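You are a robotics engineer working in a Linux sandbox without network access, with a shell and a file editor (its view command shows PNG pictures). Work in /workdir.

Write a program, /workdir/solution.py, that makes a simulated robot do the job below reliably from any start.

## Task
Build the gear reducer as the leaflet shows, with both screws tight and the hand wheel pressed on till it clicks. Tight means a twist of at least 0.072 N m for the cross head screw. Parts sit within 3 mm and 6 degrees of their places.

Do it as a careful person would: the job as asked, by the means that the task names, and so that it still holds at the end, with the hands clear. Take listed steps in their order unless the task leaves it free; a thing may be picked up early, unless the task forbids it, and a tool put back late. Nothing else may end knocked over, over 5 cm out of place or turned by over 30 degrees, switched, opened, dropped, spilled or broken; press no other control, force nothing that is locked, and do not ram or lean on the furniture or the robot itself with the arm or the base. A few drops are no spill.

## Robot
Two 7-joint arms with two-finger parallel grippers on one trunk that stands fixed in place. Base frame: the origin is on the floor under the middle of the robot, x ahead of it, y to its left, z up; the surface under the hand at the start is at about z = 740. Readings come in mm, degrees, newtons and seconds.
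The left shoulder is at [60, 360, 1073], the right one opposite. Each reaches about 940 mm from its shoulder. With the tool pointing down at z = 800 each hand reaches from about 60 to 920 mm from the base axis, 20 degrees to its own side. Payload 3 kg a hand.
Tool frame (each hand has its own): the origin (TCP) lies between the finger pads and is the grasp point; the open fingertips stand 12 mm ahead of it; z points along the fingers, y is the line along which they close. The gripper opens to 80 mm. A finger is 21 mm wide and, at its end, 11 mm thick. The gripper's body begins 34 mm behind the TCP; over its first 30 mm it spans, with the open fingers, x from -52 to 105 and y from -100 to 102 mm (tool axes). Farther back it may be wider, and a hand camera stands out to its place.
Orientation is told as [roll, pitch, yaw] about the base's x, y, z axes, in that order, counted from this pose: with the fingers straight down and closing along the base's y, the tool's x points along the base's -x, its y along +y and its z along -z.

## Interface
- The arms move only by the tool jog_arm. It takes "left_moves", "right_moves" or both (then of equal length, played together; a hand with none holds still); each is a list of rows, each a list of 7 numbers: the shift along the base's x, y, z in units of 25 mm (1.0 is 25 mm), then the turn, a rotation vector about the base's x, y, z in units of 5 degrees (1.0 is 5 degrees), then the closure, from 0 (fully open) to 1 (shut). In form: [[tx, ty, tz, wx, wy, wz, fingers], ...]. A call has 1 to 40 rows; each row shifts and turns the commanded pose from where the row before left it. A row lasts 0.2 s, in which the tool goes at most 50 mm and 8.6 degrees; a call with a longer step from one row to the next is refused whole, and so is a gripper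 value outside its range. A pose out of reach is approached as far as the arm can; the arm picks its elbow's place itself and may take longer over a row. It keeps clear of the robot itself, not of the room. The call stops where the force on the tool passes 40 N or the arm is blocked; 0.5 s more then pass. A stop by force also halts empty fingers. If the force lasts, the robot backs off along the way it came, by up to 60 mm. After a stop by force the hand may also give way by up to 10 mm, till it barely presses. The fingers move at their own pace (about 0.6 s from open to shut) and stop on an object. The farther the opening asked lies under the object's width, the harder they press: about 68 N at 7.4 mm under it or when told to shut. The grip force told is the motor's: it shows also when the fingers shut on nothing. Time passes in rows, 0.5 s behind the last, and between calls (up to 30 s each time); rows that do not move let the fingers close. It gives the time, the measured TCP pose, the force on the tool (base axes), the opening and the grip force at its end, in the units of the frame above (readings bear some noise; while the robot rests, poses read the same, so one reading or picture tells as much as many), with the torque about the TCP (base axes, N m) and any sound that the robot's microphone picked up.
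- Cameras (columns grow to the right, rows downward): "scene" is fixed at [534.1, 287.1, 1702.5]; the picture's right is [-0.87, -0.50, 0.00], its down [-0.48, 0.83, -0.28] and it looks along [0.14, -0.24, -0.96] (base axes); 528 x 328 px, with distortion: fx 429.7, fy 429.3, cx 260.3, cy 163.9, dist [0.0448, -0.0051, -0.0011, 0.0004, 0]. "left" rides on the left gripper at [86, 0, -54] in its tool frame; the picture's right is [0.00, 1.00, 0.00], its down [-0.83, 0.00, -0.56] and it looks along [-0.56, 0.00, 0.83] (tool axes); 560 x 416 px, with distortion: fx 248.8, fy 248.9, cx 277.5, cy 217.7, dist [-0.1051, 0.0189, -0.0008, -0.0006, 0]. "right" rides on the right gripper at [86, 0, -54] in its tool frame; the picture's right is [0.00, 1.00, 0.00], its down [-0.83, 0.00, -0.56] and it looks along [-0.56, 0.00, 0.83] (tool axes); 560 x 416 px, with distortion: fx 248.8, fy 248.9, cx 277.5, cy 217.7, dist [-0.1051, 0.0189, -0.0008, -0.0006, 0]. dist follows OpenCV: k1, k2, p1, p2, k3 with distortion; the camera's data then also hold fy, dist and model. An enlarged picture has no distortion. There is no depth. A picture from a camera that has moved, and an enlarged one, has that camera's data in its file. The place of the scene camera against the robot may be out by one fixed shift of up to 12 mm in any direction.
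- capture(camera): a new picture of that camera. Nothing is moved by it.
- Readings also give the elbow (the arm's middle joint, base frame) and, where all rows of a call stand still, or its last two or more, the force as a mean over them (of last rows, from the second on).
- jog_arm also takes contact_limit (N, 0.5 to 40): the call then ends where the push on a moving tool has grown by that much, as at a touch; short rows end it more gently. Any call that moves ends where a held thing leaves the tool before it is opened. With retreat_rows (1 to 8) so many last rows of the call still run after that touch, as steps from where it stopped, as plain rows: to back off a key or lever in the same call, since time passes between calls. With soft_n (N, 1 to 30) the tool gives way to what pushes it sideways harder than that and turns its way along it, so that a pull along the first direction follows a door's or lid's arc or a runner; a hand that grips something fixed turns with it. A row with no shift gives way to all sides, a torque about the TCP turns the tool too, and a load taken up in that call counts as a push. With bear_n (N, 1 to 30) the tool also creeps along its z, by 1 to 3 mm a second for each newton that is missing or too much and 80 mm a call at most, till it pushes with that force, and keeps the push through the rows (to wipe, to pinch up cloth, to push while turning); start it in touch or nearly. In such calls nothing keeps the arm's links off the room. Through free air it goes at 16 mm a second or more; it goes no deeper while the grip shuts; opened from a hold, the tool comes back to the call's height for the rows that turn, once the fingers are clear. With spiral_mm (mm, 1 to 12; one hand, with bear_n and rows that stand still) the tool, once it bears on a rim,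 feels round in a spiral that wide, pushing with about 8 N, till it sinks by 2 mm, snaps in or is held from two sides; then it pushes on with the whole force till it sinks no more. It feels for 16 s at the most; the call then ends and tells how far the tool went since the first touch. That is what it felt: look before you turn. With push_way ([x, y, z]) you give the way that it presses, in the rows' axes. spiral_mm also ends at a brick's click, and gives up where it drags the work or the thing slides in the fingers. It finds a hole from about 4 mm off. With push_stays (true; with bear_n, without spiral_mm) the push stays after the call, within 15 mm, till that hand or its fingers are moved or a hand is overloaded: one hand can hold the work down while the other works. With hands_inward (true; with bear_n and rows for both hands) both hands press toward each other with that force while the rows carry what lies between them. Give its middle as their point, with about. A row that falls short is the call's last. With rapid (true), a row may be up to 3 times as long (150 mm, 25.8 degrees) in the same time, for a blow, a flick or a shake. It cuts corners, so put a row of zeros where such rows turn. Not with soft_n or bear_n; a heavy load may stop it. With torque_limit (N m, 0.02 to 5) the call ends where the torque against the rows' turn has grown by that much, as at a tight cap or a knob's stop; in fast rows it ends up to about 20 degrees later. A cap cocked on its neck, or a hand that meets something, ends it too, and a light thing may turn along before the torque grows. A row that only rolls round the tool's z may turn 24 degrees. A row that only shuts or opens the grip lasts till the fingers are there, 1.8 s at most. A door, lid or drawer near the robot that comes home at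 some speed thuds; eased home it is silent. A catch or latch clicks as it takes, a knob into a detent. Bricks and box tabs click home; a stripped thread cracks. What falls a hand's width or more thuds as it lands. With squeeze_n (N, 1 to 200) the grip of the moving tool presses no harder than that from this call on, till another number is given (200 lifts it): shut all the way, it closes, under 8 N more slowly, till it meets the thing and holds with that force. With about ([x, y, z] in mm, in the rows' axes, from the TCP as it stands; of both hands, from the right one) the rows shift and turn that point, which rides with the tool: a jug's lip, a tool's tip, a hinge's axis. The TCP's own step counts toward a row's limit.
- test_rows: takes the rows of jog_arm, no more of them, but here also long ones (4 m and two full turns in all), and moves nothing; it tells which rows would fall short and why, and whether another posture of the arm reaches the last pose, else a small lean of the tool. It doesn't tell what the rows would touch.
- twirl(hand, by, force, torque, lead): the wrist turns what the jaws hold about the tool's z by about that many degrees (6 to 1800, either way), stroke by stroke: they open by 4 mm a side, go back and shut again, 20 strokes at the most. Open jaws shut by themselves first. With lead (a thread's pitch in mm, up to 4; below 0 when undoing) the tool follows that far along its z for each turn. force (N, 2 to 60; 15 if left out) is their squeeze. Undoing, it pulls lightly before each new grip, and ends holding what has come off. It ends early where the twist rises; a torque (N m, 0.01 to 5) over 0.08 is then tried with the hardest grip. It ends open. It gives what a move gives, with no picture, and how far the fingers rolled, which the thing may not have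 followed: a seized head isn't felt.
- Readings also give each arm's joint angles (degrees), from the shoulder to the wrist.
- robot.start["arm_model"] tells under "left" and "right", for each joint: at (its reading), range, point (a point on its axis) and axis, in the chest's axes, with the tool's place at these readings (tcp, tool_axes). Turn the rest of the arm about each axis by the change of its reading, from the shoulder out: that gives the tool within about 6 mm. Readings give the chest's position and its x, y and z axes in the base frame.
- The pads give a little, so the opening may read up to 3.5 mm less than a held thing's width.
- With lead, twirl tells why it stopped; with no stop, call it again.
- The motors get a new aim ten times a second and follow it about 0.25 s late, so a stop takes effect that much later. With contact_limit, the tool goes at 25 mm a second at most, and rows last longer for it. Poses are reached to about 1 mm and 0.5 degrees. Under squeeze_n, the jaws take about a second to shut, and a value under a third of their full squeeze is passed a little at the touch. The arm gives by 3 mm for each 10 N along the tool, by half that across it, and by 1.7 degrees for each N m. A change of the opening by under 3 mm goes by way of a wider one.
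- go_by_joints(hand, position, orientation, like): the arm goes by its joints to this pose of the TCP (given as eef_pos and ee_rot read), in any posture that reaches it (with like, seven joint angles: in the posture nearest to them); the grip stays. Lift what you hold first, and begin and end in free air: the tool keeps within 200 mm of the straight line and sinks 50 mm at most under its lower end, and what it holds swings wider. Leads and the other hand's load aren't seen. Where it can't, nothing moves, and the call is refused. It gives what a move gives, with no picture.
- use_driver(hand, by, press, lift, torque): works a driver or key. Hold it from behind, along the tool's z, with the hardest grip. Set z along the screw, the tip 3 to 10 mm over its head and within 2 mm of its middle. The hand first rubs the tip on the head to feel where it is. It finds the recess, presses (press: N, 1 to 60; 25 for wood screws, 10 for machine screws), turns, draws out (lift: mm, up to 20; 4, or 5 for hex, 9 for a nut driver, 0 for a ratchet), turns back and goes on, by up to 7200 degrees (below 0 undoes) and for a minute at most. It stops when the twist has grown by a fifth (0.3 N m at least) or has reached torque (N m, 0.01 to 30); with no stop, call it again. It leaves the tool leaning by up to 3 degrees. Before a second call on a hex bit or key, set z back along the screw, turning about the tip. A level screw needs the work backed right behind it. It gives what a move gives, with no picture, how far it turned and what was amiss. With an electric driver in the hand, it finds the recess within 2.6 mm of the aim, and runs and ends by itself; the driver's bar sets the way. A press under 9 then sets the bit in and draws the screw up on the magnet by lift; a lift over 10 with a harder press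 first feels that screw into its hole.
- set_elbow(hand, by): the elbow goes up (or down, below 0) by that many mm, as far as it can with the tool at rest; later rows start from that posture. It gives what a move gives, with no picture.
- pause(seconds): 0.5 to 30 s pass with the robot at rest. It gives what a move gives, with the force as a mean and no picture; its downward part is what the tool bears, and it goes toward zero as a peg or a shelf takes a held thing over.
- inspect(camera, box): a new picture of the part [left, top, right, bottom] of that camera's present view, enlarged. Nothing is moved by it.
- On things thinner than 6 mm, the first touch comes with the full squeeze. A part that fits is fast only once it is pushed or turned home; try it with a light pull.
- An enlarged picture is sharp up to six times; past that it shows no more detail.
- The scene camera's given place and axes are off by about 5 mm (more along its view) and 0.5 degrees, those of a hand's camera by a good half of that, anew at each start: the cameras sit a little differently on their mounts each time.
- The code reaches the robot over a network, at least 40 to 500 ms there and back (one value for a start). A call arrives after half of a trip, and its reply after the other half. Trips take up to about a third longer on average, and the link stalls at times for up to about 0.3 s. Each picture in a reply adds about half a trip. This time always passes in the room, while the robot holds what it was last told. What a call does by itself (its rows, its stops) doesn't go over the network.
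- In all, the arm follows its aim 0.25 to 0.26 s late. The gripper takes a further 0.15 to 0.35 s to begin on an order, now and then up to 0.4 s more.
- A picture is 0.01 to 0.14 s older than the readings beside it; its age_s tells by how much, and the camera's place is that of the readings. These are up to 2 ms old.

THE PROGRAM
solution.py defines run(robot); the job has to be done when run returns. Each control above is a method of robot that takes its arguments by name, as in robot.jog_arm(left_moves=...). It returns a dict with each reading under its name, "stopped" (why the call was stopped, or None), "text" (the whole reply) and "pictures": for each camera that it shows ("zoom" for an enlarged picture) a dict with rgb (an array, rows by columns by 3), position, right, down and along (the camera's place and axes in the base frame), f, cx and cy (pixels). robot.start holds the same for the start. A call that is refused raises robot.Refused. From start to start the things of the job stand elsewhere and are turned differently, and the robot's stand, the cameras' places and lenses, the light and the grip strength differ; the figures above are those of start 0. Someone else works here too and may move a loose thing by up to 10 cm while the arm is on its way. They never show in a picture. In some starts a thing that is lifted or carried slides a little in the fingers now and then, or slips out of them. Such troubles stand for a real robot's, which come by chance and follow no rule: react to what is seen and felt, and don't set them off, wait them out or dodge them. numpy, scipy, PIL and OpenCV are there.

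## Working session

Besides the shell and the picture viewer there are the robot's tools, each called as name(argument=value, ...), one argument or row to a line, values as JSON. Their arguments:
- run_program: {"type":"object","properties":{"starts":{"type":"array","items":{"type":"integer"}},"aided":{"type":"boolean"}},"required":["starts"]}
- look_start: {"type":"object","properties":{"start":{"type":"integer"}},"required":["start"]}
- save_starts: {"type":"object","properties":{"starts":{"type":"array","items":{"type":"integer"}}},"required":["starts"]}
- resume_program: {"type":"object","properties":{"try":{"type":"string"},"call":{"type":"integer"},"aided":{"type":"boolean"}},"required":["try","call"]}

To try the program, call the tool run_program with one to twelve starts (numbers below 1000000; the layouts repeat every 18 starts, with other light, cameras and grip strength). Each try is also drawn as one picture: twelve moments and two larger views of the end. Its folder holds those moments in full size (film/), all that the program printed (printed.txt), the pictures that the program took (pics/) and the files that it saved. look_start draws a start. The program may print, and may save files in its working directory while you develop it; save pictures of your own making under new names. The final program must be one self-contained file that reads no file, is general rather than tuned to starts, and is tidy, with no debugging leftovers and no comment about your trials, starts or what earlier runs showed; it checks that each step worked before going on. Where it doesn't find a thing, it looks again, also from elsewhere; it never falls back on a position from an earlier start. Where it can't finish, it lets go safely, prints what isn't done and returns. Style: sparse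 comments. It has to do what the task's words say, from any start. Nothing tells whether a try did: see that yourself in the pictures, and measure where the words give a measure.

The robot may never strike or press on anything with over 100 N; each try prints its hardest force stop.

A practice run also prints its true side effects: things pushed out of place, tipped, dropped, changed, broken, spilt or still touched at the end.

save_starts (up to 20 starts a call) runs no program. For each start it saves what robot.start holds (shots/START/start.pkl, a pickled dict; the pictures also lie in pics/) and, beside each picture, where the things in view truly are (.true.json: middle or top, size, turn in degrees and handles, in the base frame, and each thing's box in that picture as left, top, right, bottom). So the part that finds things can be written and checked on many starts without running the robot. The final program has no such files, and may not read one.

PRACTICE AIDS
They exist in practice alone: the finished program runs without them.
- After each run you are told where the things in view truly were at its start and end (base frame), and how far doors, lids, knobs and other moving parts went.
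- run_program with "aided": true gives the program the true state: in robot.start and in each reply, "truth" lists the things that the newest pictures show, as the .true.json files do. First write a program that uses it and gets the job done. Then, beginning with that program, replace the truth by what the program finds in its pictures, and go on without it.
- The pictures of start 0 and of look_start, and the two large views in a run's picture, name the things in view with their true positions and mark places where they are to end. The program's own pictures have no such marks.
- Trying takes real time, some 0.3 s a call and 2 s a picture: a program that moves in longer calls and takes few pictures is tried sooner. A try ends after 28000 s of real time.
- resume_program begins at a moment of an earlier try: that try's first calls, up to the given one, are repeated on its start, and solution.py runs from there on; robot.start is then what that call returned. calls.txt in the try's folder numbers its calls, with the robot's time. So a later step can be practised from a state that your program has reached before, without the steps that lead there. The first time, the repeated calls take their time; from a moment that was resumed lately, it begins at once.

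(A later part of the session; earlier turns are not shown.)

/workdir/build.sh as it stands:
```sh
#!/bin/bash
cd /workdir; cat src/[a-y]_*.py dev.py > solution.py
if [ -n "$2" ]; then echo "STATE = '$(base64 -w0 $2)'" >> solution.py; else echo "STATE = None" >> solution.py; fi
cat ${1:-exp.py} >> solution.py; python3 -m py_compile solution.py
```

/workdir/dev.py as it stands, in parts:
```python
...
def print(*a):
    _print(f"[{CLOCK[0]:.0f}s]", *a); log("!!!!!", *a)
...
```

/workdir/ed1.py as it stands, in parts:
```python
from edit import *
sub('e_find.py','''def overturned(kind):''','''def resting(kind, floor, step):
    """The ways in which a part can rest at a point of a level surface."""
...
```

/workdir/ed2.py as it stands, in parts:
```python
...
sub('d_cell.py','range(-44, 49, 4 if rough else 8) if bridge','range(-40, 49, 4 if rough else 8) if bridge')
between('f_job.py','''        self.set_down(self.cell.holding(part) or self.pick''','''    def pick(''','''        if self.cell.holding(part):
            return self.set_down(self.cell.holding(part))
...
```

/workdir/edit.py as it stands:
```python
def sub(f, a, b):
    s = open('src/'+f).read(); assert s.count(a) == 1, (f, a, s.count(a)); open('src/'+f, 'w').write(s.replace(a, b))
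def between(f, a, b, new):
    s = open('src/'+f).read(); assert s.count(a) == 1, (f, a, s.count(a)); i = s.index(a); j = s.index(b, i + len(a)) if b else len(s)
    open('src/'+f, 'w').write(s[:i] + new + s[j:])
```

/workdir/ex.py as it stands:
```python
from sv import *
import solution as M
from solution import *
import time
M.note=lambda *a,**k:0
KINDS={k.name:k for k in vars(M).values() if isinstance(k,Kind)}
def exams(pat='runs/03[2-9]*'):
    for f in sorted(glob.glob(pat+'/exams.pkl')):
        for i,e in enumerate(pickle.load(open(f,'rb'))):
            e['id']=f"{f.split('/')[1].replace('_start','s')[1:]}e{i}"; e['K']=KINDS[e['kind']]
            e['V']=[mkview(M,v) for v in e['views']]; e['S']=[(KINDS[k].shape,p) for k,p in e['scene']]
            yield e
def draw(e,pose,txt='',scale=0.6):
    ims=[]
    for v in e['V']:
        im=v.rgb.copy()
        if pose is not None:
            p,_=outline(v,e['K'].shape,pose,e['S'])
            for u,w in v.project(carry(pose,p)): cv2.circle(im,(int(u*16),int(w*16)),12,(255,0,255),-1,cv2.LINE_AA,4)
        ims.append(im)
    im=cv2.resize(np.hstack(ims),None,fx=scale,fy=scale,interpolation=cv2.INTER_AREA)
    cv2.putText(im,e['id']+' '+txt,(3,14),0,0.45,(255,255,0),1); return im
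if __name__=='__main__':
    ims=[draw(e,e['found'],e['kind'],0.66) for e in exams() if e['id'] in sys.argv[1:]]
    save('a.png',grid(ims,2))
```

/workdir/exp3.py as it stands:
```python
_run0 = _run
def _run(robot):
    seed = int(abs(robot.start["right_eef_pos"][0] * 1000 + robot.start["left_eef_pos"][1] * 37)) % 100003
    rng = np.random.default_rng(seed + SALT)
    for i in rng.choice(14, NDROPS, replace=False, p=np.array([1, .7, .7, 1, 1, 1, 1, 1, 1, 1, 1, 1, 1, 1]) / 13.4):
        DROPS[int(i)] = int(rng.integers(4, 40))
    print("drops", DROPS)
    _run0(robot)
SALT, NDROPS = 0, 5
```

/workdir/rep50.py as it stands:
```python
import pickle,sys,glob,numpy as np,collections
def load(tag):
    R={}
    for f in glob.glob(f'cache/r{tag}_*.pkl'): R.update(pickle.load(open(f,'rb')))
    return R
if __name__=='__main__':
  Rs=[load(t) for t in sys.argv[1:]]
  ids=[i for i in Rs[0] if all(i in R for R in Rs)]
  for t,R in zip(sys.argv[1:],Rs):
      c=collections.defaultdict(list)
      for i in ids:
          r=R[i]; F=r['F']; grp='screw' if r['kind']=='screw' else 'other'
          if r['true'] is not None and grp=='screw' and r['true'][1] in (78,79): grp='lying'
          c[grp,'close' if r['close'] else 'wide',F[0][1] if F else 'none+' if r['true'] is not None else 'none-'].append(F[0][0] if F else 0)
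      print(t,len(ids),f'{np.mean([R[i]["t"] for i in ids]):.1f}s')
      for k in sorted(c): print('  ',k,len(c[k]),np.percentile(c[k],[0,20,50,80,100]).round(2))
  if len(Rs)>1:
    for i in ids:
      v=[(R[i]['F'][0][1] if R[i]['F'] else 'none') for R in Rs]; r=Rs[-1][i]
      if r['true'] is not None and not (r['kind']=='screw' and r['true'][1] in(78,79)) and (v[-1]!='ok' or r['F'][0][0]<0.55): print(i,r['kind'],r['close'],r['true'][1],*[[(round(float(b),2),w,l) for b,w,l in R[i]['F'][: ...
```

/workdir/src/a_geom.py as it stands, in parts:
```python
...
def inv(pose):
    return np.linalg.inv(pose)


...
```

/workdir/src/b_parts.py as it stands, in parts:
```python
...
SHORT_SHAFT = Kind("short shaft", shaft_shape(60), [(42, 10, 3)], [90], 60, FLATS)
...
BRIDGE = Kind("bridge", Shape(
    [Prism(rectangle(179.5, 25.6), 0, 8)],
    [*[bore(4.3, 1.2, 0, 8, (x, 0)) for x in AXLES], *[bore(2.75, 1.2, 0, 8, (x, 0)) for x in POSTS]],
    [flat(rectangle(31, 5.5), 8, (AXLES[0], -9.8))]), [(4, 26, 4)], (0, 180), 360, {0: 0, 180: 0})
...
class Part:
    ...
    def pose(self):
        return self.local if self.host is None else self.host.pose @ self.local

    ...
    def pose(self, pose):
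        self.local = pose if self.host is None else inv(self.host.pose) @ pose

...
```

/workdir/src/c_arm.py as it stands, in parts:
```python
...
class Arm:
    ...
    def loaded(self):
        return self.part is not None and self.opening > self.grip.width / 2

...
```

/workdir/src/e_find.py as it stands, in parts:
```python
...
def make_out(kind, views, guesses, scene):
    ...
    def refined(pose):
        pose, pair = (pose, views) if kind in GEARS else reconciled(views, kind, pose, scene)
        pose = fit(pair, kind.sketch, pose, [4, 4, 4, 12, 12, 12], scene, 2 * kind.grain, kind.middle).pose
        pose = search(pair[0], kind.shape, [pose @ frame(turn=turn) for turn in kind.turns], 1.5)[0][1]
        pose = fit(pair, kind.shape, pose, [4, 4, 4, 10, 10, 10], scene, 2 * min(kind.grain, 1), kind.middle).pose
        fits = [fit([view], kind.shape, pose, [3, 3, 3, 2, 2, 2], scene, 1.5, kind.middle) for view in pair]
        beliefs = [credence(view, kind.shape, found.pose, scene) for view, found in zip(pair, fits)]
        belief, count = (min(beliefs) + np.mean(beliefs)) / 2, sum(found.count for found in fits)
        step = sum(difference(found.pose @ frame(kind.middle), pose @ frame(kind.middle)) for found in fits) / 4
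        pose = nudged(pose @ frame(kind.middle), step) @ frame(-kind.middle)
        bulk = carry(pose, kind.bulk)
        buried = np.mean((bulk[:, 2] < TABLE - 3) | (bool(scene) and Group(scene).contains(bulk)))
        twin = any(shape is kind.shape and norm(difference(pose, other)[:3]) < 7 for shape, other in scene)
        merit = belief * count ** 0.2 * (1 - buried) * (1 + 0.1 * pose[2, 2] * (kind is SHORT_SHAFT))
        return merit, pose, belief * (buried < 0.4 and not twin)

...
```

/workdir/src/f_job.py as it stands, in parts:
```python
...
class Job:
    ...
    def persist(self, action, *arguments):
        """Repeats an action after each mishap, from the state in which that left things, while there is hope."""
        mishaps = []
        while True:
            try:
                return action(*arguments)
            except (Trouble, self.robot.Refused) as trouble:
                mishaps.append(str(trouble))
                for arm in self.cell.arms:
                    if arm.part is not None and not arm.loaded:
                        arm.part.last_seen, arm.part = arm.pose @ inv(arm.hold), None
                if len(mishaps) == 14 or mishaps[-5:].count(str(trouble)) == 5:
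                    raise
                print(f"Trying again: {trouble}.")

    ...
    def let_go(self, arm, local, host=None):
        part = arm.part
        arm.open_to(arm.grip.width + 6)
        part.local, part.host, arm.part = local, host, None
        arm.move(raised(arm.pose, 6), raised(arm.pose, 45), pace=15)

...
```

```bash
cd /workdir && pkill -f t50.py; sleep 1; pkill -f t50.py; python3 rep50.py new | grep -v "screw\|lying"; python3 - <<'E'
import rep50
for i,r in rep50.load('new').items():
    if r['kind']!='screw' and ((r['true'] is not None and (not r['F'] or r['F'][0][1]!='ok' or r['F'][0][0]<0.5)) or (r['true'] is None and r['F'])): print(i,r['kind'],r['close'],r['true'],[(round(float(b),2),w,l) for b,w,l in r['F']])
E
./build.sh exp3.py; ps aux | grep -c t50; free -m
```

```text
new 200 8.6s
   ('other', 'close', 'none-') 5 [0. 0. 0. 0. 0.]
   ('other', 'close', 'ok') 2 [0.64 0.64 0.65 0.66 0.66]
   ('other', 'wide', 'BAD') 1 [0.62 0.62 0.62 0.62 0.62]
   ('other', 'wide', 'none-') 5 [0. 0. 0. 0. 0.]
   ('other', 'wide', 'ok') 65 [0.38 0.62 0.67 0.71 0.78]
32s6e6 double gear False (array([651., 314., 757.]), 0) [(0.38, 'ok', 1)]
37s306e0 bridge False (array([624.,  32., 744.]), 0) [(0.62, 'BAD', 177), (0.61, 'ok', 1), (0.42, 'ok', 3)]
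1
               total        used        free      shared  buff/cache   available
Mem:            3987         351        3140          13         720        3635
Swap:              0           0           0
```

```bash
cd /workdir && python3 - <<'E'
from edit import *
sub('e_find.py','''        merit = belief * count ** 0.2 * (1 - buried) * (1 + 0.1 * pose[2, 2] * (kind is SHORT_SHAFT))
''','''        # Of two ways up that look nearly alike, the right one is the likelier.
        upright = {SHORT_SHAFT: 0.1, BRIDGE: 0.02}.get(kind, 0) * pose[2, 2]
        merit = belief * count ** 0.2 * (1 - buried) * (1 + upright)
''')
E
./build.sh exp3.py; OMP_NUM_THREADS=1 python3 t50.py new2 2 37s306e0 32s6e6; python3 - <<'E'
import rep50
for i,r in rep50.load('new2').items(): print(i,r['kind'],[(round(float(b),2),w,l) for b,w,l in r['F']])
E
```

```text
32s6e6 double gear [(0.7, 'ok', 0)]
37s306e0 bridge [(0.61, 'ok', 1), (0.62, 'BAD', 177), (0.42, 'ok', 3)]
```

run_program(
  starts=[400,401,402,403,404,405],
  aided=true,
)

```text
start 400: the program ran to its end; ended at 1953 s after 765 calls; force stops 0; side effects: gb shaft0 on the floor; picture: runs/038_start400/film.png
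truly, at the start (base frame, mm): reducer base middle [706.0, 31.0, 769.0], turned -87.0 degrees; flanged bush middle [702.0, 178.0, 748.0], turned -97.0 degrees; input shaft middle [798.0, 402.0, 783.0], turned -80.0 degrees; flanged bush middle [701.0, 269.0, 748.0], turned -64.0 degrees; short shaft middle [806.0, 359.0, 774.0], turned -80.0 degrees; flanged bush middle [732.0, 332.0, 748.0], turned -88.0 degrees; short shaft middle [813.0, 317.0, 774.0], turned -80.0 degrees; pinion gear middle [564.0, 115.0, 757.0], turned -88.0 degrees; double gear middle [579.0, 207.0, 757.0], turned -97.0 degrees; gear spacer middle [759.0, -101.0, 747.0], turned -118.0 degrees; output gear middle [587.0, -153.0, 751.0], turned -90.0 degrees; bearing bridge middle [808.0, 66.0, 758.0], turned -95.0 degrees; cross head screw middle [821.0, 274.0, 757.0], turned -80.0 degrees; cross head screw middle [828.0, 232.0, 757.0], turned -80.0 degrees; hand wheel middle [832.0, -105.0, 749.0], turned -95.0 degrees; cross screwdriver middle [697.0, -335.0, 755.0], turned -27.0 degrees
truly, at the end (base frame, mm): reducer base middle [706.0, 34.0, 769.0], turned -88.0 degrees; input shaft middle [430.0, -351.0, 5.0], turned 59.0 degrees; short shaft middle [706.0, 40.0, 780.0], turned -87.0 degrees; flanged bush middle [708.0, -1.0, 754.0], turned -178.0 degrees; short shaft middle [708.0, -1.0, 780.0], turned -88.0 degrees; pinion gear middle [704.0, 79.0, 779.0], turned -88.0 degrees; double gear middle [706.0, 40.0, 779.0], turned -87.0 degrees; gear spacer middle [707.0, -1.0, 768.0], turned -46.0 degrees; output gear middle [708.0, -1.0, 786.0], turned -88.0 degrees; bearing bridge middle [706.0, 34.0, 803.0], turned -88.0 degrees; cross head screw middle [703.0, 113.0, 803.0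], turned -137.0 degrees; cross head screw middle [709.0, -46.0, 803.0], turned -149.0 degrees; hand wheel middle [658.0, -205.0, 749.0], turned -71.0 degrees; cross screwdriver middle [697.0, -335.0, 755.0], turned -27.0 degrees
[0s] drops {8: 25, 6: 34, 5: 37, 1: 26, 3: 18}
[83s] Trying again: the bush slipped out of the fingers.
[83s] SLIP bush [704.0, 77.3, 786.8]
[83s] Trying again: the left hand did not get where it was sent.
[133s] SLIP bush [704.5, 76.9, 826.4]
[133s] Trying again: the bush slipped out of the fingers.
[322s] SLIP bush [707.1, 36.2, 791.4]
[322s] Trying again: the bush slipped out of the fingers.
[402s] SLIP input shaft [716.8, 117.3, 877.5]
[402s] Trying again: the input shaft slipped out of the fingers.
[497s] SLIP short shaft [781.7, 285.8, 894.9]
[497s] Trying again: the short shaft slipped out of the fingers.
[1051s] SLIP pinion [704.8, 76.4, 829.5]
[1055s] Trying again: the pinion slipped out of the fingers.
[1656s] Trying again: the hand wheel did not go home.
[1677s] Trying again: the hand wheel did not go home.
[1696s] Trying again: the hand wheel did not go home.
[1709s] Trying again: the hand wheel can't be brought home with this hold.
[1743s] Trying again: the hand wheel did not go home.
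[1763s] Trying again: the hand wheel did not go home.
[1783s] Trying again: the hand wheel did not go home.
[1795s] Trying again: the hand wheel can't be brought home with this hold.
[1827s] Trying again: the hand wheel did not go home.
[1849s] Trying again: the hand wheel did not go home.
[1870s] Trying again: the hand wheel did not go home.
[1883s] Trying again: the hand wheel can't be brought home with this hold.
[1915s] Trying again: the hand wheel did not go home.
[1936s] Stopped, since the hand wheel did not go home. Not done: pressing on the hand wheel.

start 401: the program ran to its end; ended at 1738 s after 706 calls; force stops 0; side effects: gb shaft0 on the floor; picture: runs/038_start401/film.png
truly, at the start (base frame, mm): reducer base middle [658.0, 81.0, 769.0], turned -61.0 degrees; flanged bush middle [686.0, 244.0, 748.0], turned -112.0 degrees; input shaft middle [845.0, 404.0, 783.0], turned -94.0 degrees; flanged bush middle [758.0, 240.0, 748.0], turned -75.0 degrees; short shaft middle [842.0, 361.0, 774.0], turned -94.0 degrees; flanged bush middle [721.0, 341.0, 748.0], turned -81.0 degrees; short shaft middle [839.0, 318.0, 774.0], turned -94.0 degrees; pinion gear middle [580.0, 215.0, 757.0], turned -67.0 degrees; double gear middle [629.0, 314.0, 757.0], turned -78.0 degrees; gear spacer middle [679.0, -83.0, 747.0], turned -99.0 degrees; output gear middle [669.0, -207.0, 751.0], turned -89.0 degrees; bearing bridge middle [805.0, 81.0, 758.0], turned -98.0 degrees; cross head screw middle [836.0, 275.0, 757.0], turned -94.0 degrees; hand wheel middle [733.0, -139.0, 749.0], turned -127.0 degrees; cross screwdriver middle [683.0, -337.0, 755.0], turned -29.0 degrees; bridge rest middle [805.0, 81.0, 747.0], turned -98.0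 degrees
truly, at the end (base frame, mm): reducer base middle [657.0, 82.0, 769.0], turned -61.0 degrees; input shaft middle [497.0, -429.0, 5.0], turned -17.0 degrees; short shaft middle [654.0, 87.0, 780.0], turned -134.0 degrees; flanged bush middle [674.0, 52.0, 754.0], turned -113.0 degrees; short shaft middle [674.0, 52.0, 780.0], turned -62.0 degrees; pinion gear middle [635.0, 123.0, 779.0], turned -55.0 degrees; double gear middle [654.0, 87.0, 779.0], turned -80.0 degrees; gear spacer middle [674.0, 52.0, 768.0], turned -86.0 degrees; output gear middle [674.0, 52.0, 786.0], turned -64.0 degrees; bearing bridge middle [657.0, 82.0, 803.0], turned -61.0 degrees; cross head screw middle [618.0, 152.0, 803.0], turned 87.0 degrees; cross head screw middle [696.0, 12.0, 803.0], turned -144.0 degrees; hand wheel middle [658.0, -146.0, 749.0], turned 172.0 degrees; cross screwdriver middle [683.0, -337.0, 755.0], turned -29.0 degrees
[0s] drops {5: 20, 4: 6, 8: 22, 11: 20, 6: 6}
[203s] SLIP short shaft [845.0, 361.5, 850.1]
[203s] Trying again: the short shaft slipped out of the fingers.
[312s] SLIP short shaft [674.3, 49.9, 829.5]
[312s] Trying again: the short shaft slipped out of the fingers.
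[454s] SLIP spacer [680.7, -81.2, 828.8]
[454s] Trying again: the spacer slipped out of the fingers.
[616s] SLIP pinion [634.3, 124.6, 832.5]
[621s] Trying again: the pinion slipped out of the fingers.
[848s] SLIP screw [621.8, 150.7, 854.1]
[848s] Trying again: the screw slipped out of the fingers.
[1408s] Trying again: the hand wheel did not go home.
[1431s] Trying again: the hand wheel did not go home.
[1453s] Trying again: the hand wheel did not go home.
[1467s] Trying again: the hand wheel can't be brought home with this hold.
[1503s] Trying again: the hand wheel did not go home.
[1525s] Trying again: the hand wheel did not go home.
[1548s] Trying again: the hand wheel did not go home.
[1562s] Trying again: the hand wheel can't be brought home with this hold.
[1595s] Trying again: the hand wheel did not go home.
[1620s] Trying again: the hand wheel did not go home.
[1648s] Trying again: the hand wheel did not go home.
[1663s] Trying again: the hand wheel can't be brought home with this hold.
[1699s] Trying again: the hand wheel did not go home.
[1722s] Stopped, since the hand wheel did not go home. Not done: pressing on the hand wheel.

start 402: the program ran to its end; ended at 1368 s after 540 calls; force stops 0; side effects: none; picture: runs/038_start402/film.png
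truly, at the start (base frame, mm): reducer base middle [644.0, 17.0, 769.0], turned -96.0 degrees; flanged bush middle [668.0, 169.0, 748.0], turned -85.0 degrees; input shaft middle [894.0, 383.0, 783.0], turned -113.0 degrees; flanged bush middle [760.0, 220.0, 748.0], turned -118.0 degrees; short shaft middle [877.0, 343.0, 774.0], turned -113.0 degrees; flanged bush middle [696.0, 245.0, 748.0], turned -104.0 degrees; short shaft middle [860.0, 304.0, 774.0], turned -113.0 degrees; pinion gear middle [586.0, 194.0, 757.0], turned -81.0 degrees; double gear middle [651.0, 312.0, 757.0], turned -99.0 degrees; gear spacer middle [582.0, -147.0, 747.0], turned -81.0 degrees; output gear middle [665.0, -251.0, 751.0], turned -107.0 degrees; bearing bridge middle [778.0, -12.0, 758.0], turned -123.0 degrees; cross head screw middle [844.0, 264.0, 757.0], turned -113.0 degrees; cross head screw middle [827.0, 224.0, 757.0], turned -113.0 degrees; hand wheel middle [733.0, -132.0, 749.0], turned -74.0 degrees; cross screwdriver middle [823.0, -224.0, 755.0], turned -7.0 degrees
truly, at the end (base frame, mm): reducer base middle [642.0, 19.0, 769.0], turned -95.0 degrees; input shaft middle [646.0, 65.0, 789.0], turned -159.0 degrees; short shaft middle [643.0, 25.0, 780.0], turned -96.0 degrees; flanged bush middle [639.0, -15.0, 754.0], turned -139.0 degrees; short shaft middle [639.0, -15.0, 780.0], turned -109.0 degrees; pinion gear middle [646.0, 65.0, 780.0], turned -94.0 degrees; double gear middle [643.0, 25.0, 779.0], turned -151.0 degrees; gear spacer middle [639.0, -15.0, 768.0], turned -65.0 degrees; output gear middle [639.0, -15.0, 786.0], turned -106.0 degrees; bearing bridge middle [642.0, 19.0, 803.0], turned -95.0 degrees; cross head screw middle [649.0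, 99.0, 803.0], turned 74.0 degrees; cross head screw middle [635.0, -61.0, 803.0], turned 162.0 degrees; hand wheel middle [646.0, 65.0, 823.0], turned -59.0 degrees
[0s] drops {0: 6, 8: 19, 11: 16, 3: 18, 1: 4}
[72s] SLIP bush [667.4, 168.5, 831.3]
[72s] Trying again: the bush slipped out of the fingers.
[162s] SLIP bush [758.1, 220.1, 798.7]
[162s] Trying again: the bush slipped out of the fingers.
[287s] SLIP input shaft [711.6, 146.0, 887.8]
[287s] Trying again: the input shaft slipped out of the fingers.
[545s] Trying again: the pinion is not where it was.
[685s] SLIP pinion [647.5, 62.2, 884.6]
[685s] Trying again: the pinion slipped out of the fingers.
[832s] SLIP screw [680.5, 120.9, 856.8]
[832s] Trying again: the screw slipped out of the fingers.
[1361s] The reducer is built.

start 403: the program ran to its end; ended at 1251 s after 528 calls; force stops 0; side effects: none; picture: runs/038_start403/film.png
truly, at the start (base frame, mm): reducer base middle [721.0, 31.0, 769.0], turned -109.0 degrees; flanged bush middle [726.0, 218.0, 748.0], turned -80.0 degrees; input shaft middle [826.0, 393.0, 783.0], turned -72.0 degrees; flanged bush middle [590.0, 159.0, 748.0], turned -106.0 degrees; short shaft middle [839.0, 352.0, 774.0], turned -72.0 degrees; flanged bush middle [687.0, 323.0, 748.0], turned -108.0 degrees; short shaft middle [852.0, 311.0, 774.0], turned -72.0 degrees; pinion gear middle [648.0, 191.0, 757.0], turned -104.0 degrees; double gear middle [607.0, 313.0, 757.0], turned -70.0 degrees; gear spacer middle [588.0, -108.0, 747.0], turned -110.0 degrees; output gear middle [645.0, -217.0, 751.0], turned -109.0 degrees; bearing bridge middle [866.0, 62.0, 758.0], turned -85.0 degrees; cross head screw middle [865.0, 270.0, 757.0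], turned -72.0 degrees; cross head screw middle [878.0, 229.0, 757.0], turned -72.0 degrees; hand wheel middle [617.0, -27.0, 749.0], turned -126.0 degrees; cross screwdriver middle [887.0, -181.0, 755.0], turned -2.0 degrees
truly, at the end (base frame, mm): reducer base middle [721.0, 32.0, 769.0], turned -109.0 degrees; flanged bush middle [737.0, 75.0, 754.0], turned -109.0 degrees; input shaft middle [737.0, 75.0, 789.0], turned -109.0 degrees; short shaft middle [723.0, 37.0, 780.0], turned -112.0 degrees; flanged bush middle [710.0, -1.0, 754.0], turned -169.0 degrees; short shaft middle [710.0, -1.0, 780.0], turned -123.0 degrees; pinion gear middle [737.0, 75.0, 779.0], turned -109.0 degrees; double gear middle [723.0, 37.0, 779.0], turned -110.0 degrees; gear spacer middle [710.0, -1.0, 768.0], turned -119.0 degrees; output gear middle [710.0, -1.0, 786.0], turned -123.0 degrees; bearing bridge middle [722.0, 31.0, 803.0], turned -109.0 degrees; cross head screw middle [748.0, 107.0, 803.0], turned 152.0 degrees; cross head screw middle [695.0, -44.0, 803.0], turned -143.0 degrees; hand wheel middle [737.0, 76.0, 823.0], turned -115.0 degrees
[0s] drops {7: 13, 10: 13, 8: 38, 11: 9, 5: 23}
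[90s] SLIP bridge [818.3, 243.9, 871.9]
[90s] Trying again: the bridge slipped out of the fingers.
[307s] SLIP short shaft [710.0, -2.2, 879.4]
[307s] Trying again: the short shaft slipped out of the fingers.
[427s] SLIP double gear [646.4, 217.3, 896.8]
[427s] Trying again: the double gear slipped out of the fingers.
[546s] Trying again: the pinion is not where it was.
[714s] Trying again: the bridge did not go home.
[751s] SLIP screw [856.7, 260.7, 858.6]
[751s] Trying again: the screw slipped out of the fingers.
[1245s] The reducer is built.

start 404: the program ran to its end; ended at 1266 s after 535 calls; force stops 0; side effects: none; picture: runs/038_start404/film.png
truly, at the start (base frame, mm): reducer base middle [645.0, 55.0, 769.0], turned -92.0 degrees; flanged bush middle [857.0, 81.0, 748.0], turned -121.0 degrees; input shaft middle [824.0, 347.0, 783.0], turned -96.0 degrees; flanged bush middle [658.0, 258.0, 748.0], turned -96.0 degrees; short shaft middle [820.0, 304.0, 774.0], turned -96.0 degrees; flanged bush middle [716.0, 269.0, 748.0], turned -108.0 degrees; short shaft middle [815.0, 261.0, 774.0], turned -96.0 degrees; pinion gear middle [598.0, 242.0, 757.0], turned -69.0 degrees; double gear middle [595.0, 327.0, 757.0], turned -105.0 degrees; gear spacer middle [594.0, -121.0, 747.0], turned -124.0 degrees; output gear middle [679.0, -186.0, 751.0], turned -75.0 degrees; bearing bridge middle [780.0, -27.0, 758.0], turned -69.0 degrees; hand wheel middle [810.0, -163.0, 749.0], turned -101.0 degrees; bridge rest middle [780.0, -27.0, 747.0], turned -69.0 degrees; cross screwdriver middle [678.0, -351.0, 755.0], turned 13.0 degrees
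truly, at the end (base frame, mm): reducer base middle [642.0, 57.0, 769.0], turned -92.0 degrees; flanged bush middle [644.0, 103.0, 754.0], turned -41.0 degrees; input shaft middle [644.0, 103.0, 789.0], turned -102.0 degrees; short shaft middle [643.0, 63.0, 780.0], turned -53.0 degrees; flanged bush middle [641.0, 23.0, 754.0], turned -168.0 degrees; short shaft middle [641.0, 23.0, 780.0], turned -108.0 degrees; pinion gear middle [644.0, 103.0, 780.0], turned -103.0 degrees; double gear middle [643.0, 63.0, 779.0], turned -113.0 degrees; gear spacer middle [641.0, 22.0, 768.0], turned -126.0 degrees; output gear middle [641.0, 23.0, 786.0], turned 15.0 degrees; bearing bridge middle [642.0, 56.0, 803.0], turned -92.0 degrees; cross head screw middle [645.0, 137.0, 803.0], turned -130.0 degrees; cross head screw middle [639.0, -23.0, 803.0], turned -147.0 degrees; hand wheel middle [644.0, 103.0, 823.0], turned -73.0 degrees; cross screwdriver middle [678.0, -351.0, 755.0], turned 13.0 degrees
[0s] drops {12: 32, 1: 30, 10: 27, 13: 32, 4: 8}
[104s] SLIP bush [645.9, 62.3, 797.2]
[104s] Trying again: the bush slipped out of the fingers.
[254s] SLIP short shaft [815.9, 299.3, 896.8]
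[254s] Trying again: the short shaft slipped out of the fingers.
[661s] SLIP bridge [640.7, 56.9, 853.7]
[661s] Trying again: the bridge slipped out of the fingers.
[1259s] The reducer is built.

start 405: the program ran to its end; ended at 1610 s after 677 calls; force stops 0; side effects: gb shaft0 on the floor; picture: runs/038_start405/film.png
truly, at the start (base frame, mm): reducer base middle [638.0, 48.0, 769.0], turned -127.0 degrees; flanged bush middle [730.0, 192.0, 748.0], turned -106.0 degrees; input shaft middle [791.0, 336.0, 783.0], turned -87.0 degrees; flanged bush middle [860.0, 227.0, 748.0], turned -115.0 degrees; short shaft middle [793.0, 293.0, 774.0], turned -87.0 degrees; flanged bush middle [674.0, 356.0, 748.0], turned -88.0 degrees; short shaft middle [795.0, 250.0, 774.0], turned -87.0 degrees; pinion gear middle [605.0, 190.0, 757.0], turned -107.0 degrees; double gear middle [640.0, 285.0, 757.0], turned -97.0 degrees; gear spacer middle [684.0, -145.0, 747.0], turned -81.0 degrees; output gear middle [578.0, -91.0, 751.0], turned -91.0 degrees; bearing bridge middle [791.0, 23.0, 758.0], turned -67.0 degrees; hand wheel middle [772.0, -119.0, 749.0], turned -61.0 degrees; cross screwdriver middle [762.0, -318.0, 755.0], turned -34.0 degrees; shaft holder middle [795.0, 251.0, 748.0], turned -87.0 degrees
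truly, at the end (base frame, mm): reducer base middle [641.0, 49.0, 769.0], turned -130.0 degrees; flanged bush middle [671.0, 85.0, 754.0], turned -130.0 degrees; input shaft middle [511.0, -421.0, 5.0], turned -87.0 degrees; short shaft middle [645.0, 54.0, 780.0], turned -127.0 degrees; flanged bush middle [619.0, 23.0, 754.0], turned 169.0 degrees; short shaft middle [619.0, 23.0, 780.0], turned -131.0 degrees; pinion gear middle [670.0, 85.0, 779.0], turned -2.0 degrees; double gear middle [645.0, 54.0, 779.0], turned -129.0 degrees; gear spacer middle [620.0, 23.0, 768.0], turned -69.0 degrees; output gear middle [619.0, 23.0, 786.0], turned -74.0 degrees; bearing bridge middle [642.0, 49.0, 803.0], turned -130.0 degrees; cross head screw middle [692.0, 111.0, 803.0], turned -159.0 degrees; cross head screw middle [590.0, -12.0, 803.0], turned -167.0 degrees; hand wheel middle [659.0, -164.0, 749.0], turned -133.0 degrees; cross screwdriver middle [762.0, -318.0, 755.0], turned -34.0 degrees
[0s] drops {11: 36, 4: 38, 9: 27, 8: 24, 0: 14}
[76s] SLIP bush [668.7, 89.8, 855.5]
[76s] Trying again: the bush slipped out of the fingers.
[470s] SLIP pinion [665.1, 86.9, 831.7]
[474s] Trying again: the pinion slipped out of the fingers.
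[615s] Trying again: the base is not where it was.
[664s] Trying again: the pinion did not go home.
[1279s] Trying again: the hand wheel did not go home.
[1302s] Trying again: the hand wheel did not go home.
[1325s] Trying again: the hand wheel did not go home.
[1339s] Trying again: the hand wheel can't be brought home with this hold.
[1373s] Trying again: the hand wheel did not go home.
[1396s] Trying again: the hand wheel did not go home.
[1417s] Trying again: the hand wheel did not go home.
[1432s] Trying again: the hand wheel can't be brought home with this hold.
[1468s] Trying again: the hand wheel did not go home.
[1492s] Trying again: the hand wheel did not go home.
[1518s] Trying again: the hand wheel did not go home.
[1533s] Trying again: the hand wheel can't be brought home with this hold.
[1569s] Trying again: the hand wheel did not go home.
[1592s] Stopped, since the hand wheel did not go home. Not done: pressing on the hand wheel.
```

```bash
cd /workdir; grep -v "examine\|suspect" runs/038_start400/log.txt | cut -c1-220 | sed -n '/fitting the pinion/,/fitting the output/p' | head -50; echo; grep -v "examine\|suspect" runs/038_start400/log.txt | cut -c1-220 | sed -n '/fitting the bush/,/fitting the input/p' | head -50
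```

```text
[1013s #332]  ===== fitting the pinion
[1019s #334] n107 locate pinion 0.82 [-1.35 -0.08  0.02 -0.41  0.13 51.61]
[1027s #335]  pick pinion right 81.66 [ 0. -0.  0.] 108.21 [0. 0. 9.] 29.50 0.00
[1033s #338]  gripped 17.20 [-0.3  0.2  0.6] -0.22
[1038s #341] n108 in hand pinion 0.85 [-0.23  0.1  -0.78  0.32 -0.16  0.21]
[1038s #342] n109 base 0.63 [-0.1  -0.3  -0.82  0.48  0.43  0.07]
[1038s #343] n110 gauge double gear 0.79 [-0.04 -0.4  -0.04 -0.38 -0.13  0.62] 94.53
      at [704.8, 76.4, 829.5] [0.2, 0.0, 82.1] F [-0.2, 0.5, -0.9] T [0.01, 0.0, 0.0] 6.3
!!!!! Trying again: the pinion slipped out of the fingers.
[1070s #355]  made out pinion [(2.29, 0.63, 1)]
      truth [([704.0, 77.0, 779.0], -89.0, 0)]
[1070s #355]  ===== fitting the output gear

[54s #32]  ===== fitting the bush
[68s #35] n013 locate bush 0.93 [ 0.24 -1.09 -0.78 -0.13  0.07 -0.08]
[70s #36]  pick bush left 50.07 [-6.13  5.13  0.  ] 118.09 [ 0.   0.  10.5] 13.00 0.00
[75s #39]  gripped 18.50 [-0.7 -0.5  0.5] 0.08
!!!!! Trying again: the bush slipped out of the fingers.
   <jog_arm #42> stopped in row 2 (left hand): the held thing left the tool; the commanded pose is now the measured one
      at [704.0, 77.3, 786.8] [0.1, 8.0, -46.9] F [0.2, 0.1, 0.7] T [0.0, -0.01, -0.04] 0.0
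!!!!! Trying again: the left hand did not get where it was sent.
[94s #49]  made out bush [(2.83, 0.72, 34), (1.1, 0.31, 39), (1.09, 0.28, 38), (1.04, 0.29, 10)]
      truth [([705.0, 75.0, 759.0], 179.0, 33)]
[119s #51] n016 locate bush 0.88 [-0.15  0.53 -0.75 -0.22 -0.28 -0.57]
[120s #52]  pick bush left -77.65 [16.71  5.1   0.  ] 48.07 [ 3.  -0.  10.5] 13.00 33.44
[126s #55]  gripped 18.10 [-0.1  0.1  0.6] -0.46
   <jog_arm #57> stopped in row 26 (left hand): the held thing left the tool; the commanded pose is now the measured one
      at [704.5, 76.9, 826.4] [2.5, -15.7, 55.9] F [-1.0, -0.2, 0.3] T [-0.01, 0.0, -0.03] 0.0
!!!!! Trying again: the bush slipped out of the fingers.
[143s #64]  made out bush [(2.7, 0.67, 180), (2.16, 0.64, 1), (1.61, 0.4, 154), (1.51, 0.38, 160)]
      truth [([606.0, 74.0, 748.0], -64.0, 180)]
[173s #67] n019 locate bush 0.69 [-1.99 -0.64  0.47 -0.75  0.59 -0.02]
[175s #68]  pick bush right 71.13 [25.42 -8.69  0.  ] 162.89 [-0.   0.  10.5] 4.50 178.87
[180s #71]  gripped 12.20 [ 0.6 -0.3  0.5] 0.09
[182s #73] n020 in hand bush 0.66 [-0.07  0.08 -0.07 -0.48 -0.39  0.31]
[182s #73]  set down 71.33 [ 663.6  -476.58  752.41] 99.00
[210s #84]  made out bush [(2.27, 0.58, 71)]
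      truth [([663.0, -477.0, 749.0], -7.0, 71)]
[232s #88]  made out bush [(2.39, 0.61, 72)]
      truth [([663.0, -477.0, 749.0], -7.0, 71)]
[243s #90] n025 locate bush 0.91 [-0.24 -0.37 -0.51  0.18 -0.09 -0.08]
[245s #91]  pick bush right 64.96 [ 7.1  -3.32  0.  ] 188.85 [ 0. -0.  9.] 13.00 71.83
[250s #94]  gripped 18.10 [-0.3 -0.6 -0.2] 0.01
[252s #96] n026 in hand bush 0.97 [-0.73  0.05  0.21  0.15 -0.3   0.31]
[252s #96]  set down 5.87 [ 660.59 -482.84  740.98] 9.00
[268s #102] n027 locate bush 0.86 [ 0.33  0.98  0.43 -0.3   0.19 -0.39]
[270s #103]  pick bush right 62.88 [ 7.12 -3.65  0.  ] 190.16 [-0.   0.  10.5] 13.00 0.00
[275s #106]  gripped 18.10 [-0.6 -0.4 -1. ] 0.08
[283s #109] n028 in hand bush 0.91 [ 0.21  0.05 -0.8  -0.07  0.45  0.02]
[283s #110] n029 base 0.79 [-0.08  0.46 -0.21  0.22  0.26  0.23]
[288s #112]  bear 5 [ 0.21 -1.33  1.29 -0.19 -0.28  0.02] [0.  0.1 3.8]
[290s #114] n030 in hand bush 0.92 [ 0.08 -0.02 -0.03  0.03  0.16 -0.  ]
[290s #114]  landed [ 1.92 -0.08  1.3   0.23 -0.37  0.13]
[294s #117] n031 base 0.81 [-0.3  -0.87  0.19 -0.27  0.05 -0.14]
[294s #117] n032 lift bush 0.83 0.00 [-0.17 -0.23  0.56  0.17 -0.43  0.04]
      truth reducer base [706.0, 31.0, 769.0] foot/top [740.0, 799.0] yaw -87.0 tilt 0
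      truth flanged bush [703.0, 77.0, 754.0] foot/top [745.0, 762.0] yaw 59.0 tilt 0
[294s #117]  ===== fitting the bush
[303s #120] n033 locate bush 0.91 [ 1.72 -1.03  1.13 -0.03  0.15 -0.18]
[304s #121]  pick bush left -19.95 [ 0. -0.  0.] 148.68 [0. 0. 9.] 13.00 0.00
[310s #124]  gripped 18.20 [0.2 0.2 0.9] 0.15
[315s #127] n034 in hand bush 0.91 [ 0.45  0.03 -0.45  0.14  0.31  0.  ]
[315s #128] n035 base 0.84 [ 1.55 -1.03 -0.09 -0.1   0.13  0.03]
```

```bash
cd /workdir && python3 - <<'E'
from edit import *
sub('c_arm.py','self.opening > self.grip.width / 2','self.opening > min(0.6 * self.grip.width, 13)')
sub('f_job.py','''                    if arm.part is not None and not arm.loaded:
                        arm.part.last_seen, arm.part = arm.pose @ inv(arm.hold), None
''','''                    if arm.part is not None and not arm.loaded:
                        # The emptied fingers may have shut on something else.
                        arm.part.last_seen = arm.pose @ inv(arm.hold)
                        self.let_go(arm, None)
''')
E
grep -v "examine\|suspect" runs/038_start405/log.txt | cut -c1-200 | sed -n '/fitting the pinion/,/fitting the output/p' | head -60; echo; grep -v "examine\|suspect" runs/038_start403/log.txt | cut -c1-200 | sed -n '/fitting the bridge/,/fitting the screw/p' | head -50
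```

```text
[421s #191]  ===== fitting the pinion
[436s #194] n071 locate pinion 0.85 [  0.31  -0.83   0.55   0.2    0.54 179.68]
[443s #195]  pick pinion right 73.39 [ 0. -0.  0.] 27.52 [0. 0. 9.] 29.50 0.00
[449s #198]  gripped 17.30 [0.9 0.6 0.7] -0.22
[454s #201] n072 in hand pinion 0.87 [-0.04  0.05 -0.02 -0.01 -0.37 -0.11]
[454s #202] n073 base 0.68 [ 0.03  1.09  0.4  -0.38  0.82 -0.12]
[454s #203] n074 gauge double gear 0.82 [-0.08  0.56 -0.35  0.09  0.26  0.61] 53.87
      at [665.1, 86.9, 831.7] [0.0, 0.3, 67.0] F [-0.4, -0.3, 0.0] T [0.0, -0.02, 0.0] 6.1
!!!!! Trying again: the pinion slipped out of the fingers.
[490s #215]  made out pinion [(1.88, 0.57, 29)]
      truth [([682.0, 93.0, 776.0], -110.0, 29)]
[525s #219]  made out pinion [(1.94, 0.59, 29)]
      truth [([682.0, 93.0, 776.0], -110.0, 29)]
[559s #221] n079 locate pinion 0.73 [-0.15 -0.31 -0.87 34.09 15.17 67.4 ]
[568s #222]  pick pinion left 67.26 [-1.92  9.26  0.  ] 93.66 [ 0.  -0.   7.5] 29.50 29.04
[574s #225]  gripped 17.70 [-2.7 -1.8  1. ] -0.03
[576s #227] n080 in hand pinion 0.30 [ 2.19 -0.32 -2.15  0.06 -2.02 -0.53]
[576s #227]  set down 3.85 [660. 276. 740.] 0.00
[596s #233] n081 locate pinion 0.77 [  2.45   5.1    0.6    0.15   0.45 175.53]
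[604s #234]  pick pinion left 33.36 [ 0. -0.  0.] 191.87 [0. 0. 9.] 29.50 0.00
[610s #237]  gripped 17.40 [ 0.2 -0.2  1.1] -0.08
[615s #240] n082 in hand pinion 0.82 [ 0.31  0.07 -0.25 -0.77 -0.19  0.01]
[615s #241] n083 base 0.44 [ 0.09  1.2   0.69  0.09  0.92 -1.  ]
!!!!! Trying again: the base is not where it was.
   <jog_arm #244> heard: thud, thud
[627s #246] n084 identify base 0.41 0.73 [639.36  50.01 742.09] -128.35
[641s #249] n085 in hand pinion 0.78 [ 0.96  0.06 -0.85  0.12 -0.58 -0.25]
[641s #250] n086 base 0.51 [-0.11 -0.49 -1.49  0.03 -0.14 -0.16]
[641s #251] n087 gauge double gear 0.82 [ 0.47  0.29  0.75 -0.01 -0.3  -0.78] 52.11
[656s #255]  bear 5 [  0.6    1.07   3.12  -0.14   0.28 -11.72] [-0.6  1.5  5.7]
[658s #256]  bear 6 [  0.3    0.97   3.12  -0.14  -0.09 -11.92] [ 0.2 -0.3  5.1]
[661s #257]  bear 10 [  0.9    0.27   3.22  -0.45  -0.36 -11.83] [-0.4 -1.5  9.8]
[663s #258]  landed [ -0.45   0.31   3.32   0.15   0.04 -11.82]
!!!!! Trying again: the pinion did not go home.
[668s #261] n088 in hand pinion 0.76 [-0.45 -0.02  0.4   0.35  0.17  0.23]
[668s #262] n089 base 0.57 [ 0.6   0.61  1.59 -0.01  0.12 -0.1 ]
[668s #263] n090 gauge double gear 0.80 [ 0.21  0.36  0.48  0.11 -0.1  -0.7 ] 51.30
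[682s #267]  bear 5 [ 0.18 -0.52  1.38  0.31 -0.1  -1.75] [-2.2  0.4  5.5]
[684s #269] n091 in hand pinion 0.80 [-0.36  0.    0.36  0.09  0.08 -0.04]
[684s #269]  landed [ 0.14 -0.24  1.02 -0.05  0.35 -1.71]
[688s #272] n092 base 0.64 [ 0.14 -0.19  0.52  0.18 -0.05  0.21]
[688s #272] n093 lift pinion 0.78 0.00 [-0.03 -0.24  0.49  0.01 -0.15 -0.07]
      truth reducer base [639.0, 50.0, 769.0] foot/top [740.0, 799.0] yaw -129.0 tilt 0
      truth pinion gear [668.0, 86.0, 780.0] foot/top [762.0, 797.0] yaw 0.0 tilt 0
[688s #272]  ===== fitting the output gear

[673s #260]  ===== fitting the bridge
[684s #263] n092 locate bridge 0.87 [-0.68  0.85  0.69 -0.26 -0.04  0.38]
[685s #264]  pick bridge left -91.30 [ 0. -0.  0.] 5.01 [-18.   0.   9.] 4.00 0.00
[691s #267]  gripped 25.10 [-2.1  1.1  4.5] -2.56
[696s #270] n093 in hand bridge 0.94 [-0.4  -0.12 -0.75  0.16  0.12  0.21]
[696s #271] n094 base 0.72 [ 0.21  0.42 -0.34 -0.37  0.14 -0.48]
[705s #274]  bear 5 [ 0.48 -0.69  8.74 -1.92  0.5  -0.17] [0.  0.5 3.1]
[708s #275]  bear 6 [ 2.18  0.71  7.24 -2.15  0.78  0.03] [0.  0.5 4.9]
[710s #276]  bear 10 [ 1.78  0.41  5.94 -2.27  0.72 -0.07] [-0.1 -0.8  6.8]
[712s #277]  landed [ 0.05  1.26  5.69 -0.06 -1.98 -0.17]
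!!!!! Trying again: the bridge did not go home.
[716s #280] n095 in hand bridge 0.94 [-0.01  0.03 -0.59 -0.22 -2.31 -0.1 ]
[716s #281] n096 base 0.76 [ 0.57 -1.64  0.62 -0.51  0.12 -0.2 ]
[725s #284]  bear 5 [ 0.59  0.06 -0.22 -0.11 -0.03  0.12] [-1.8  0.4  4.9]
[727s #286] n097 in hand bridge 0.89 [ 0.12 -0.   -0.02  0.17 -0.   -0.01]
[727s #286]  landed [-0.73  0.7  -0.17 -0.11 -0.1  -0.05]
[731s #289] n098 base 0.87 [ 0.03 -0.53 -1.11 -0.43  0.31  0.03]
[731s #289] n099 lift bridge 0.87 0.00 [ 0.24  1.03  0.36  0.47 -0.42 -0.07]
      truth reducer base [721.0, 31.0, 769.0] foot/top [740.0, 799.0] yaw -109.0 tilt 0
      truth bearing bridge [722.0, 32.0, 803.0] foot/top [799.0, 807.0] yaw -109.0 tilt 0
[731s #289]  ===== fitting the screw
```

```bash
cd /workdir && cat strip.py; python3 strip.py clean.py; wc -l clean.py
```

```text
import ast, glob, sys
src = "".join(open(f).read() for f in sorted(glob.glob("src/[a-y]_*.py")))
tree = ast.parse(src); drop = set()
def is_dev(e):
    if isinstance(e, ast.IfExp): return is_dev(e.body)
    return isinstance(e, ast.Call) and isinstance(e.func, ast.Name) and e.func.id in ("note", "show_truth", "keep_examine")
for n in ast.walk(tree):
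    if isinstance(n, ast.Expr) and is_dev(n.value): drop |= set(range(n.lineno, n.end_lineno + 1))
lines = [l for i, l in enumerate(src.split("\n"), 1) if i not in drop and not l.rstrip().endswith("# dev")]
out = "\n".join(lines)
open(sys.argv[1] if len(sys.argv) > 1 else "solution.py", "w").write(out)
tree = ast.parse(out)
for fn in ast.walk(tree):
    if isinstance(fn, ast.FunctionDef):
        st = {n.id for n in ast.walk(fn) if isinstance(n, ast.Name) and isinstance(n.ctx, ast.Store)} | {a.arg for a in fn.args.args}
        ld = {n.id for n in ast.walk(fn) if isinstance(n, ast.Name) and isinstance(n.ctx, ast.Load)}
        un = st - ld - {"_", "self"}
        if un: print("unused in", fn.name, un)
names = [n.name for n in ast.walk(tree) if isinstance(n, (ast.FunctionDef, ast.ClassDef))] + [t.id for n in tree.body if isinstance(n, ast.Assign) for t in ast.walk(n) if isinstance(t, ast.Name) and isinstance(t.ctx, ast.Store)]
import re
for n in set(names):
    if len(re.findall(r"\b" + n + r"\b", out)) < 2 and not n.startswith("__") and n != "run": print("never used", n)
for i, l in enumerate(lines, 1):
    if len(l) > 120: print("long", i, len(l))
print(len(lines), "lines")
unused in lines {'hollow', 'eye'}
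unused in lines {'hollow', 'eye'}
long 781 121
long 1036 121
long 1128 121
long 1378 121
long 1936 122
long 1968 122
2073 lines
2072 clean.py
```

```bash
cd /workdir && for n in 781 1036 1128 1378 1936 1968; do sed -n ${n}p clean.py; done; sed -n '/def finish/,$p' clean.py
```

```text
            room = np.minimum(room, tall.query(wrist + along * unit(self.shoulder - wrist), distance_upper_bound=125)[0])
        train = [carry(self.base.pose @ other.seat.local, other.kind.cloud) for other in self.kit[:self.kit.index(part)]]
        for heading, pitch, pinch, aside in itertools.product(range(0, 360, 15), range(-42, 43, 14), (1, 0), (0, 1, -1)):
    maps = [unexplained(view, max(0.8, 0.7 * kind.grain * scale), known, scale) for view, known in zip(views, explained)]
        home = self.click(arm, goal) if kind is WHEEL else self.sink(arm, raised(goal, seat.drop), seat.entry - seat.drop)
                felt = arm.bear(push, 8 if stop else 8 + int(max(0, short()) / 3), wiggle / max(arm.part.kind.radius, 14))
    def finish(self):
        """Sets down whatever is held, and takes both hands away from the work."""
        for arm in self.cell.arms:
            for action in (self.set_down, self.lower, self.cell.park):
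                try:
                    if arm.loaded or action == self.cell.park:
                        action(arm)
                except (Trouble, self.robot.Refused) as trouble:
                    print(f"While clearing away: {trouble}.")


def run(robot):
    job = Job(robot)
    steps = job.steps()
    try:
        while steps:
            job.persist(*steps[0][1:])
            steps.pop(0)
        print("The reducer is built.")
    except (Trouble, robot.Refused) as trouble:
        print(f"Stopped, since {trouble}. Not done: {', '.join(step[0] for step in steps)}.")
    finally:
        job.finish()
```

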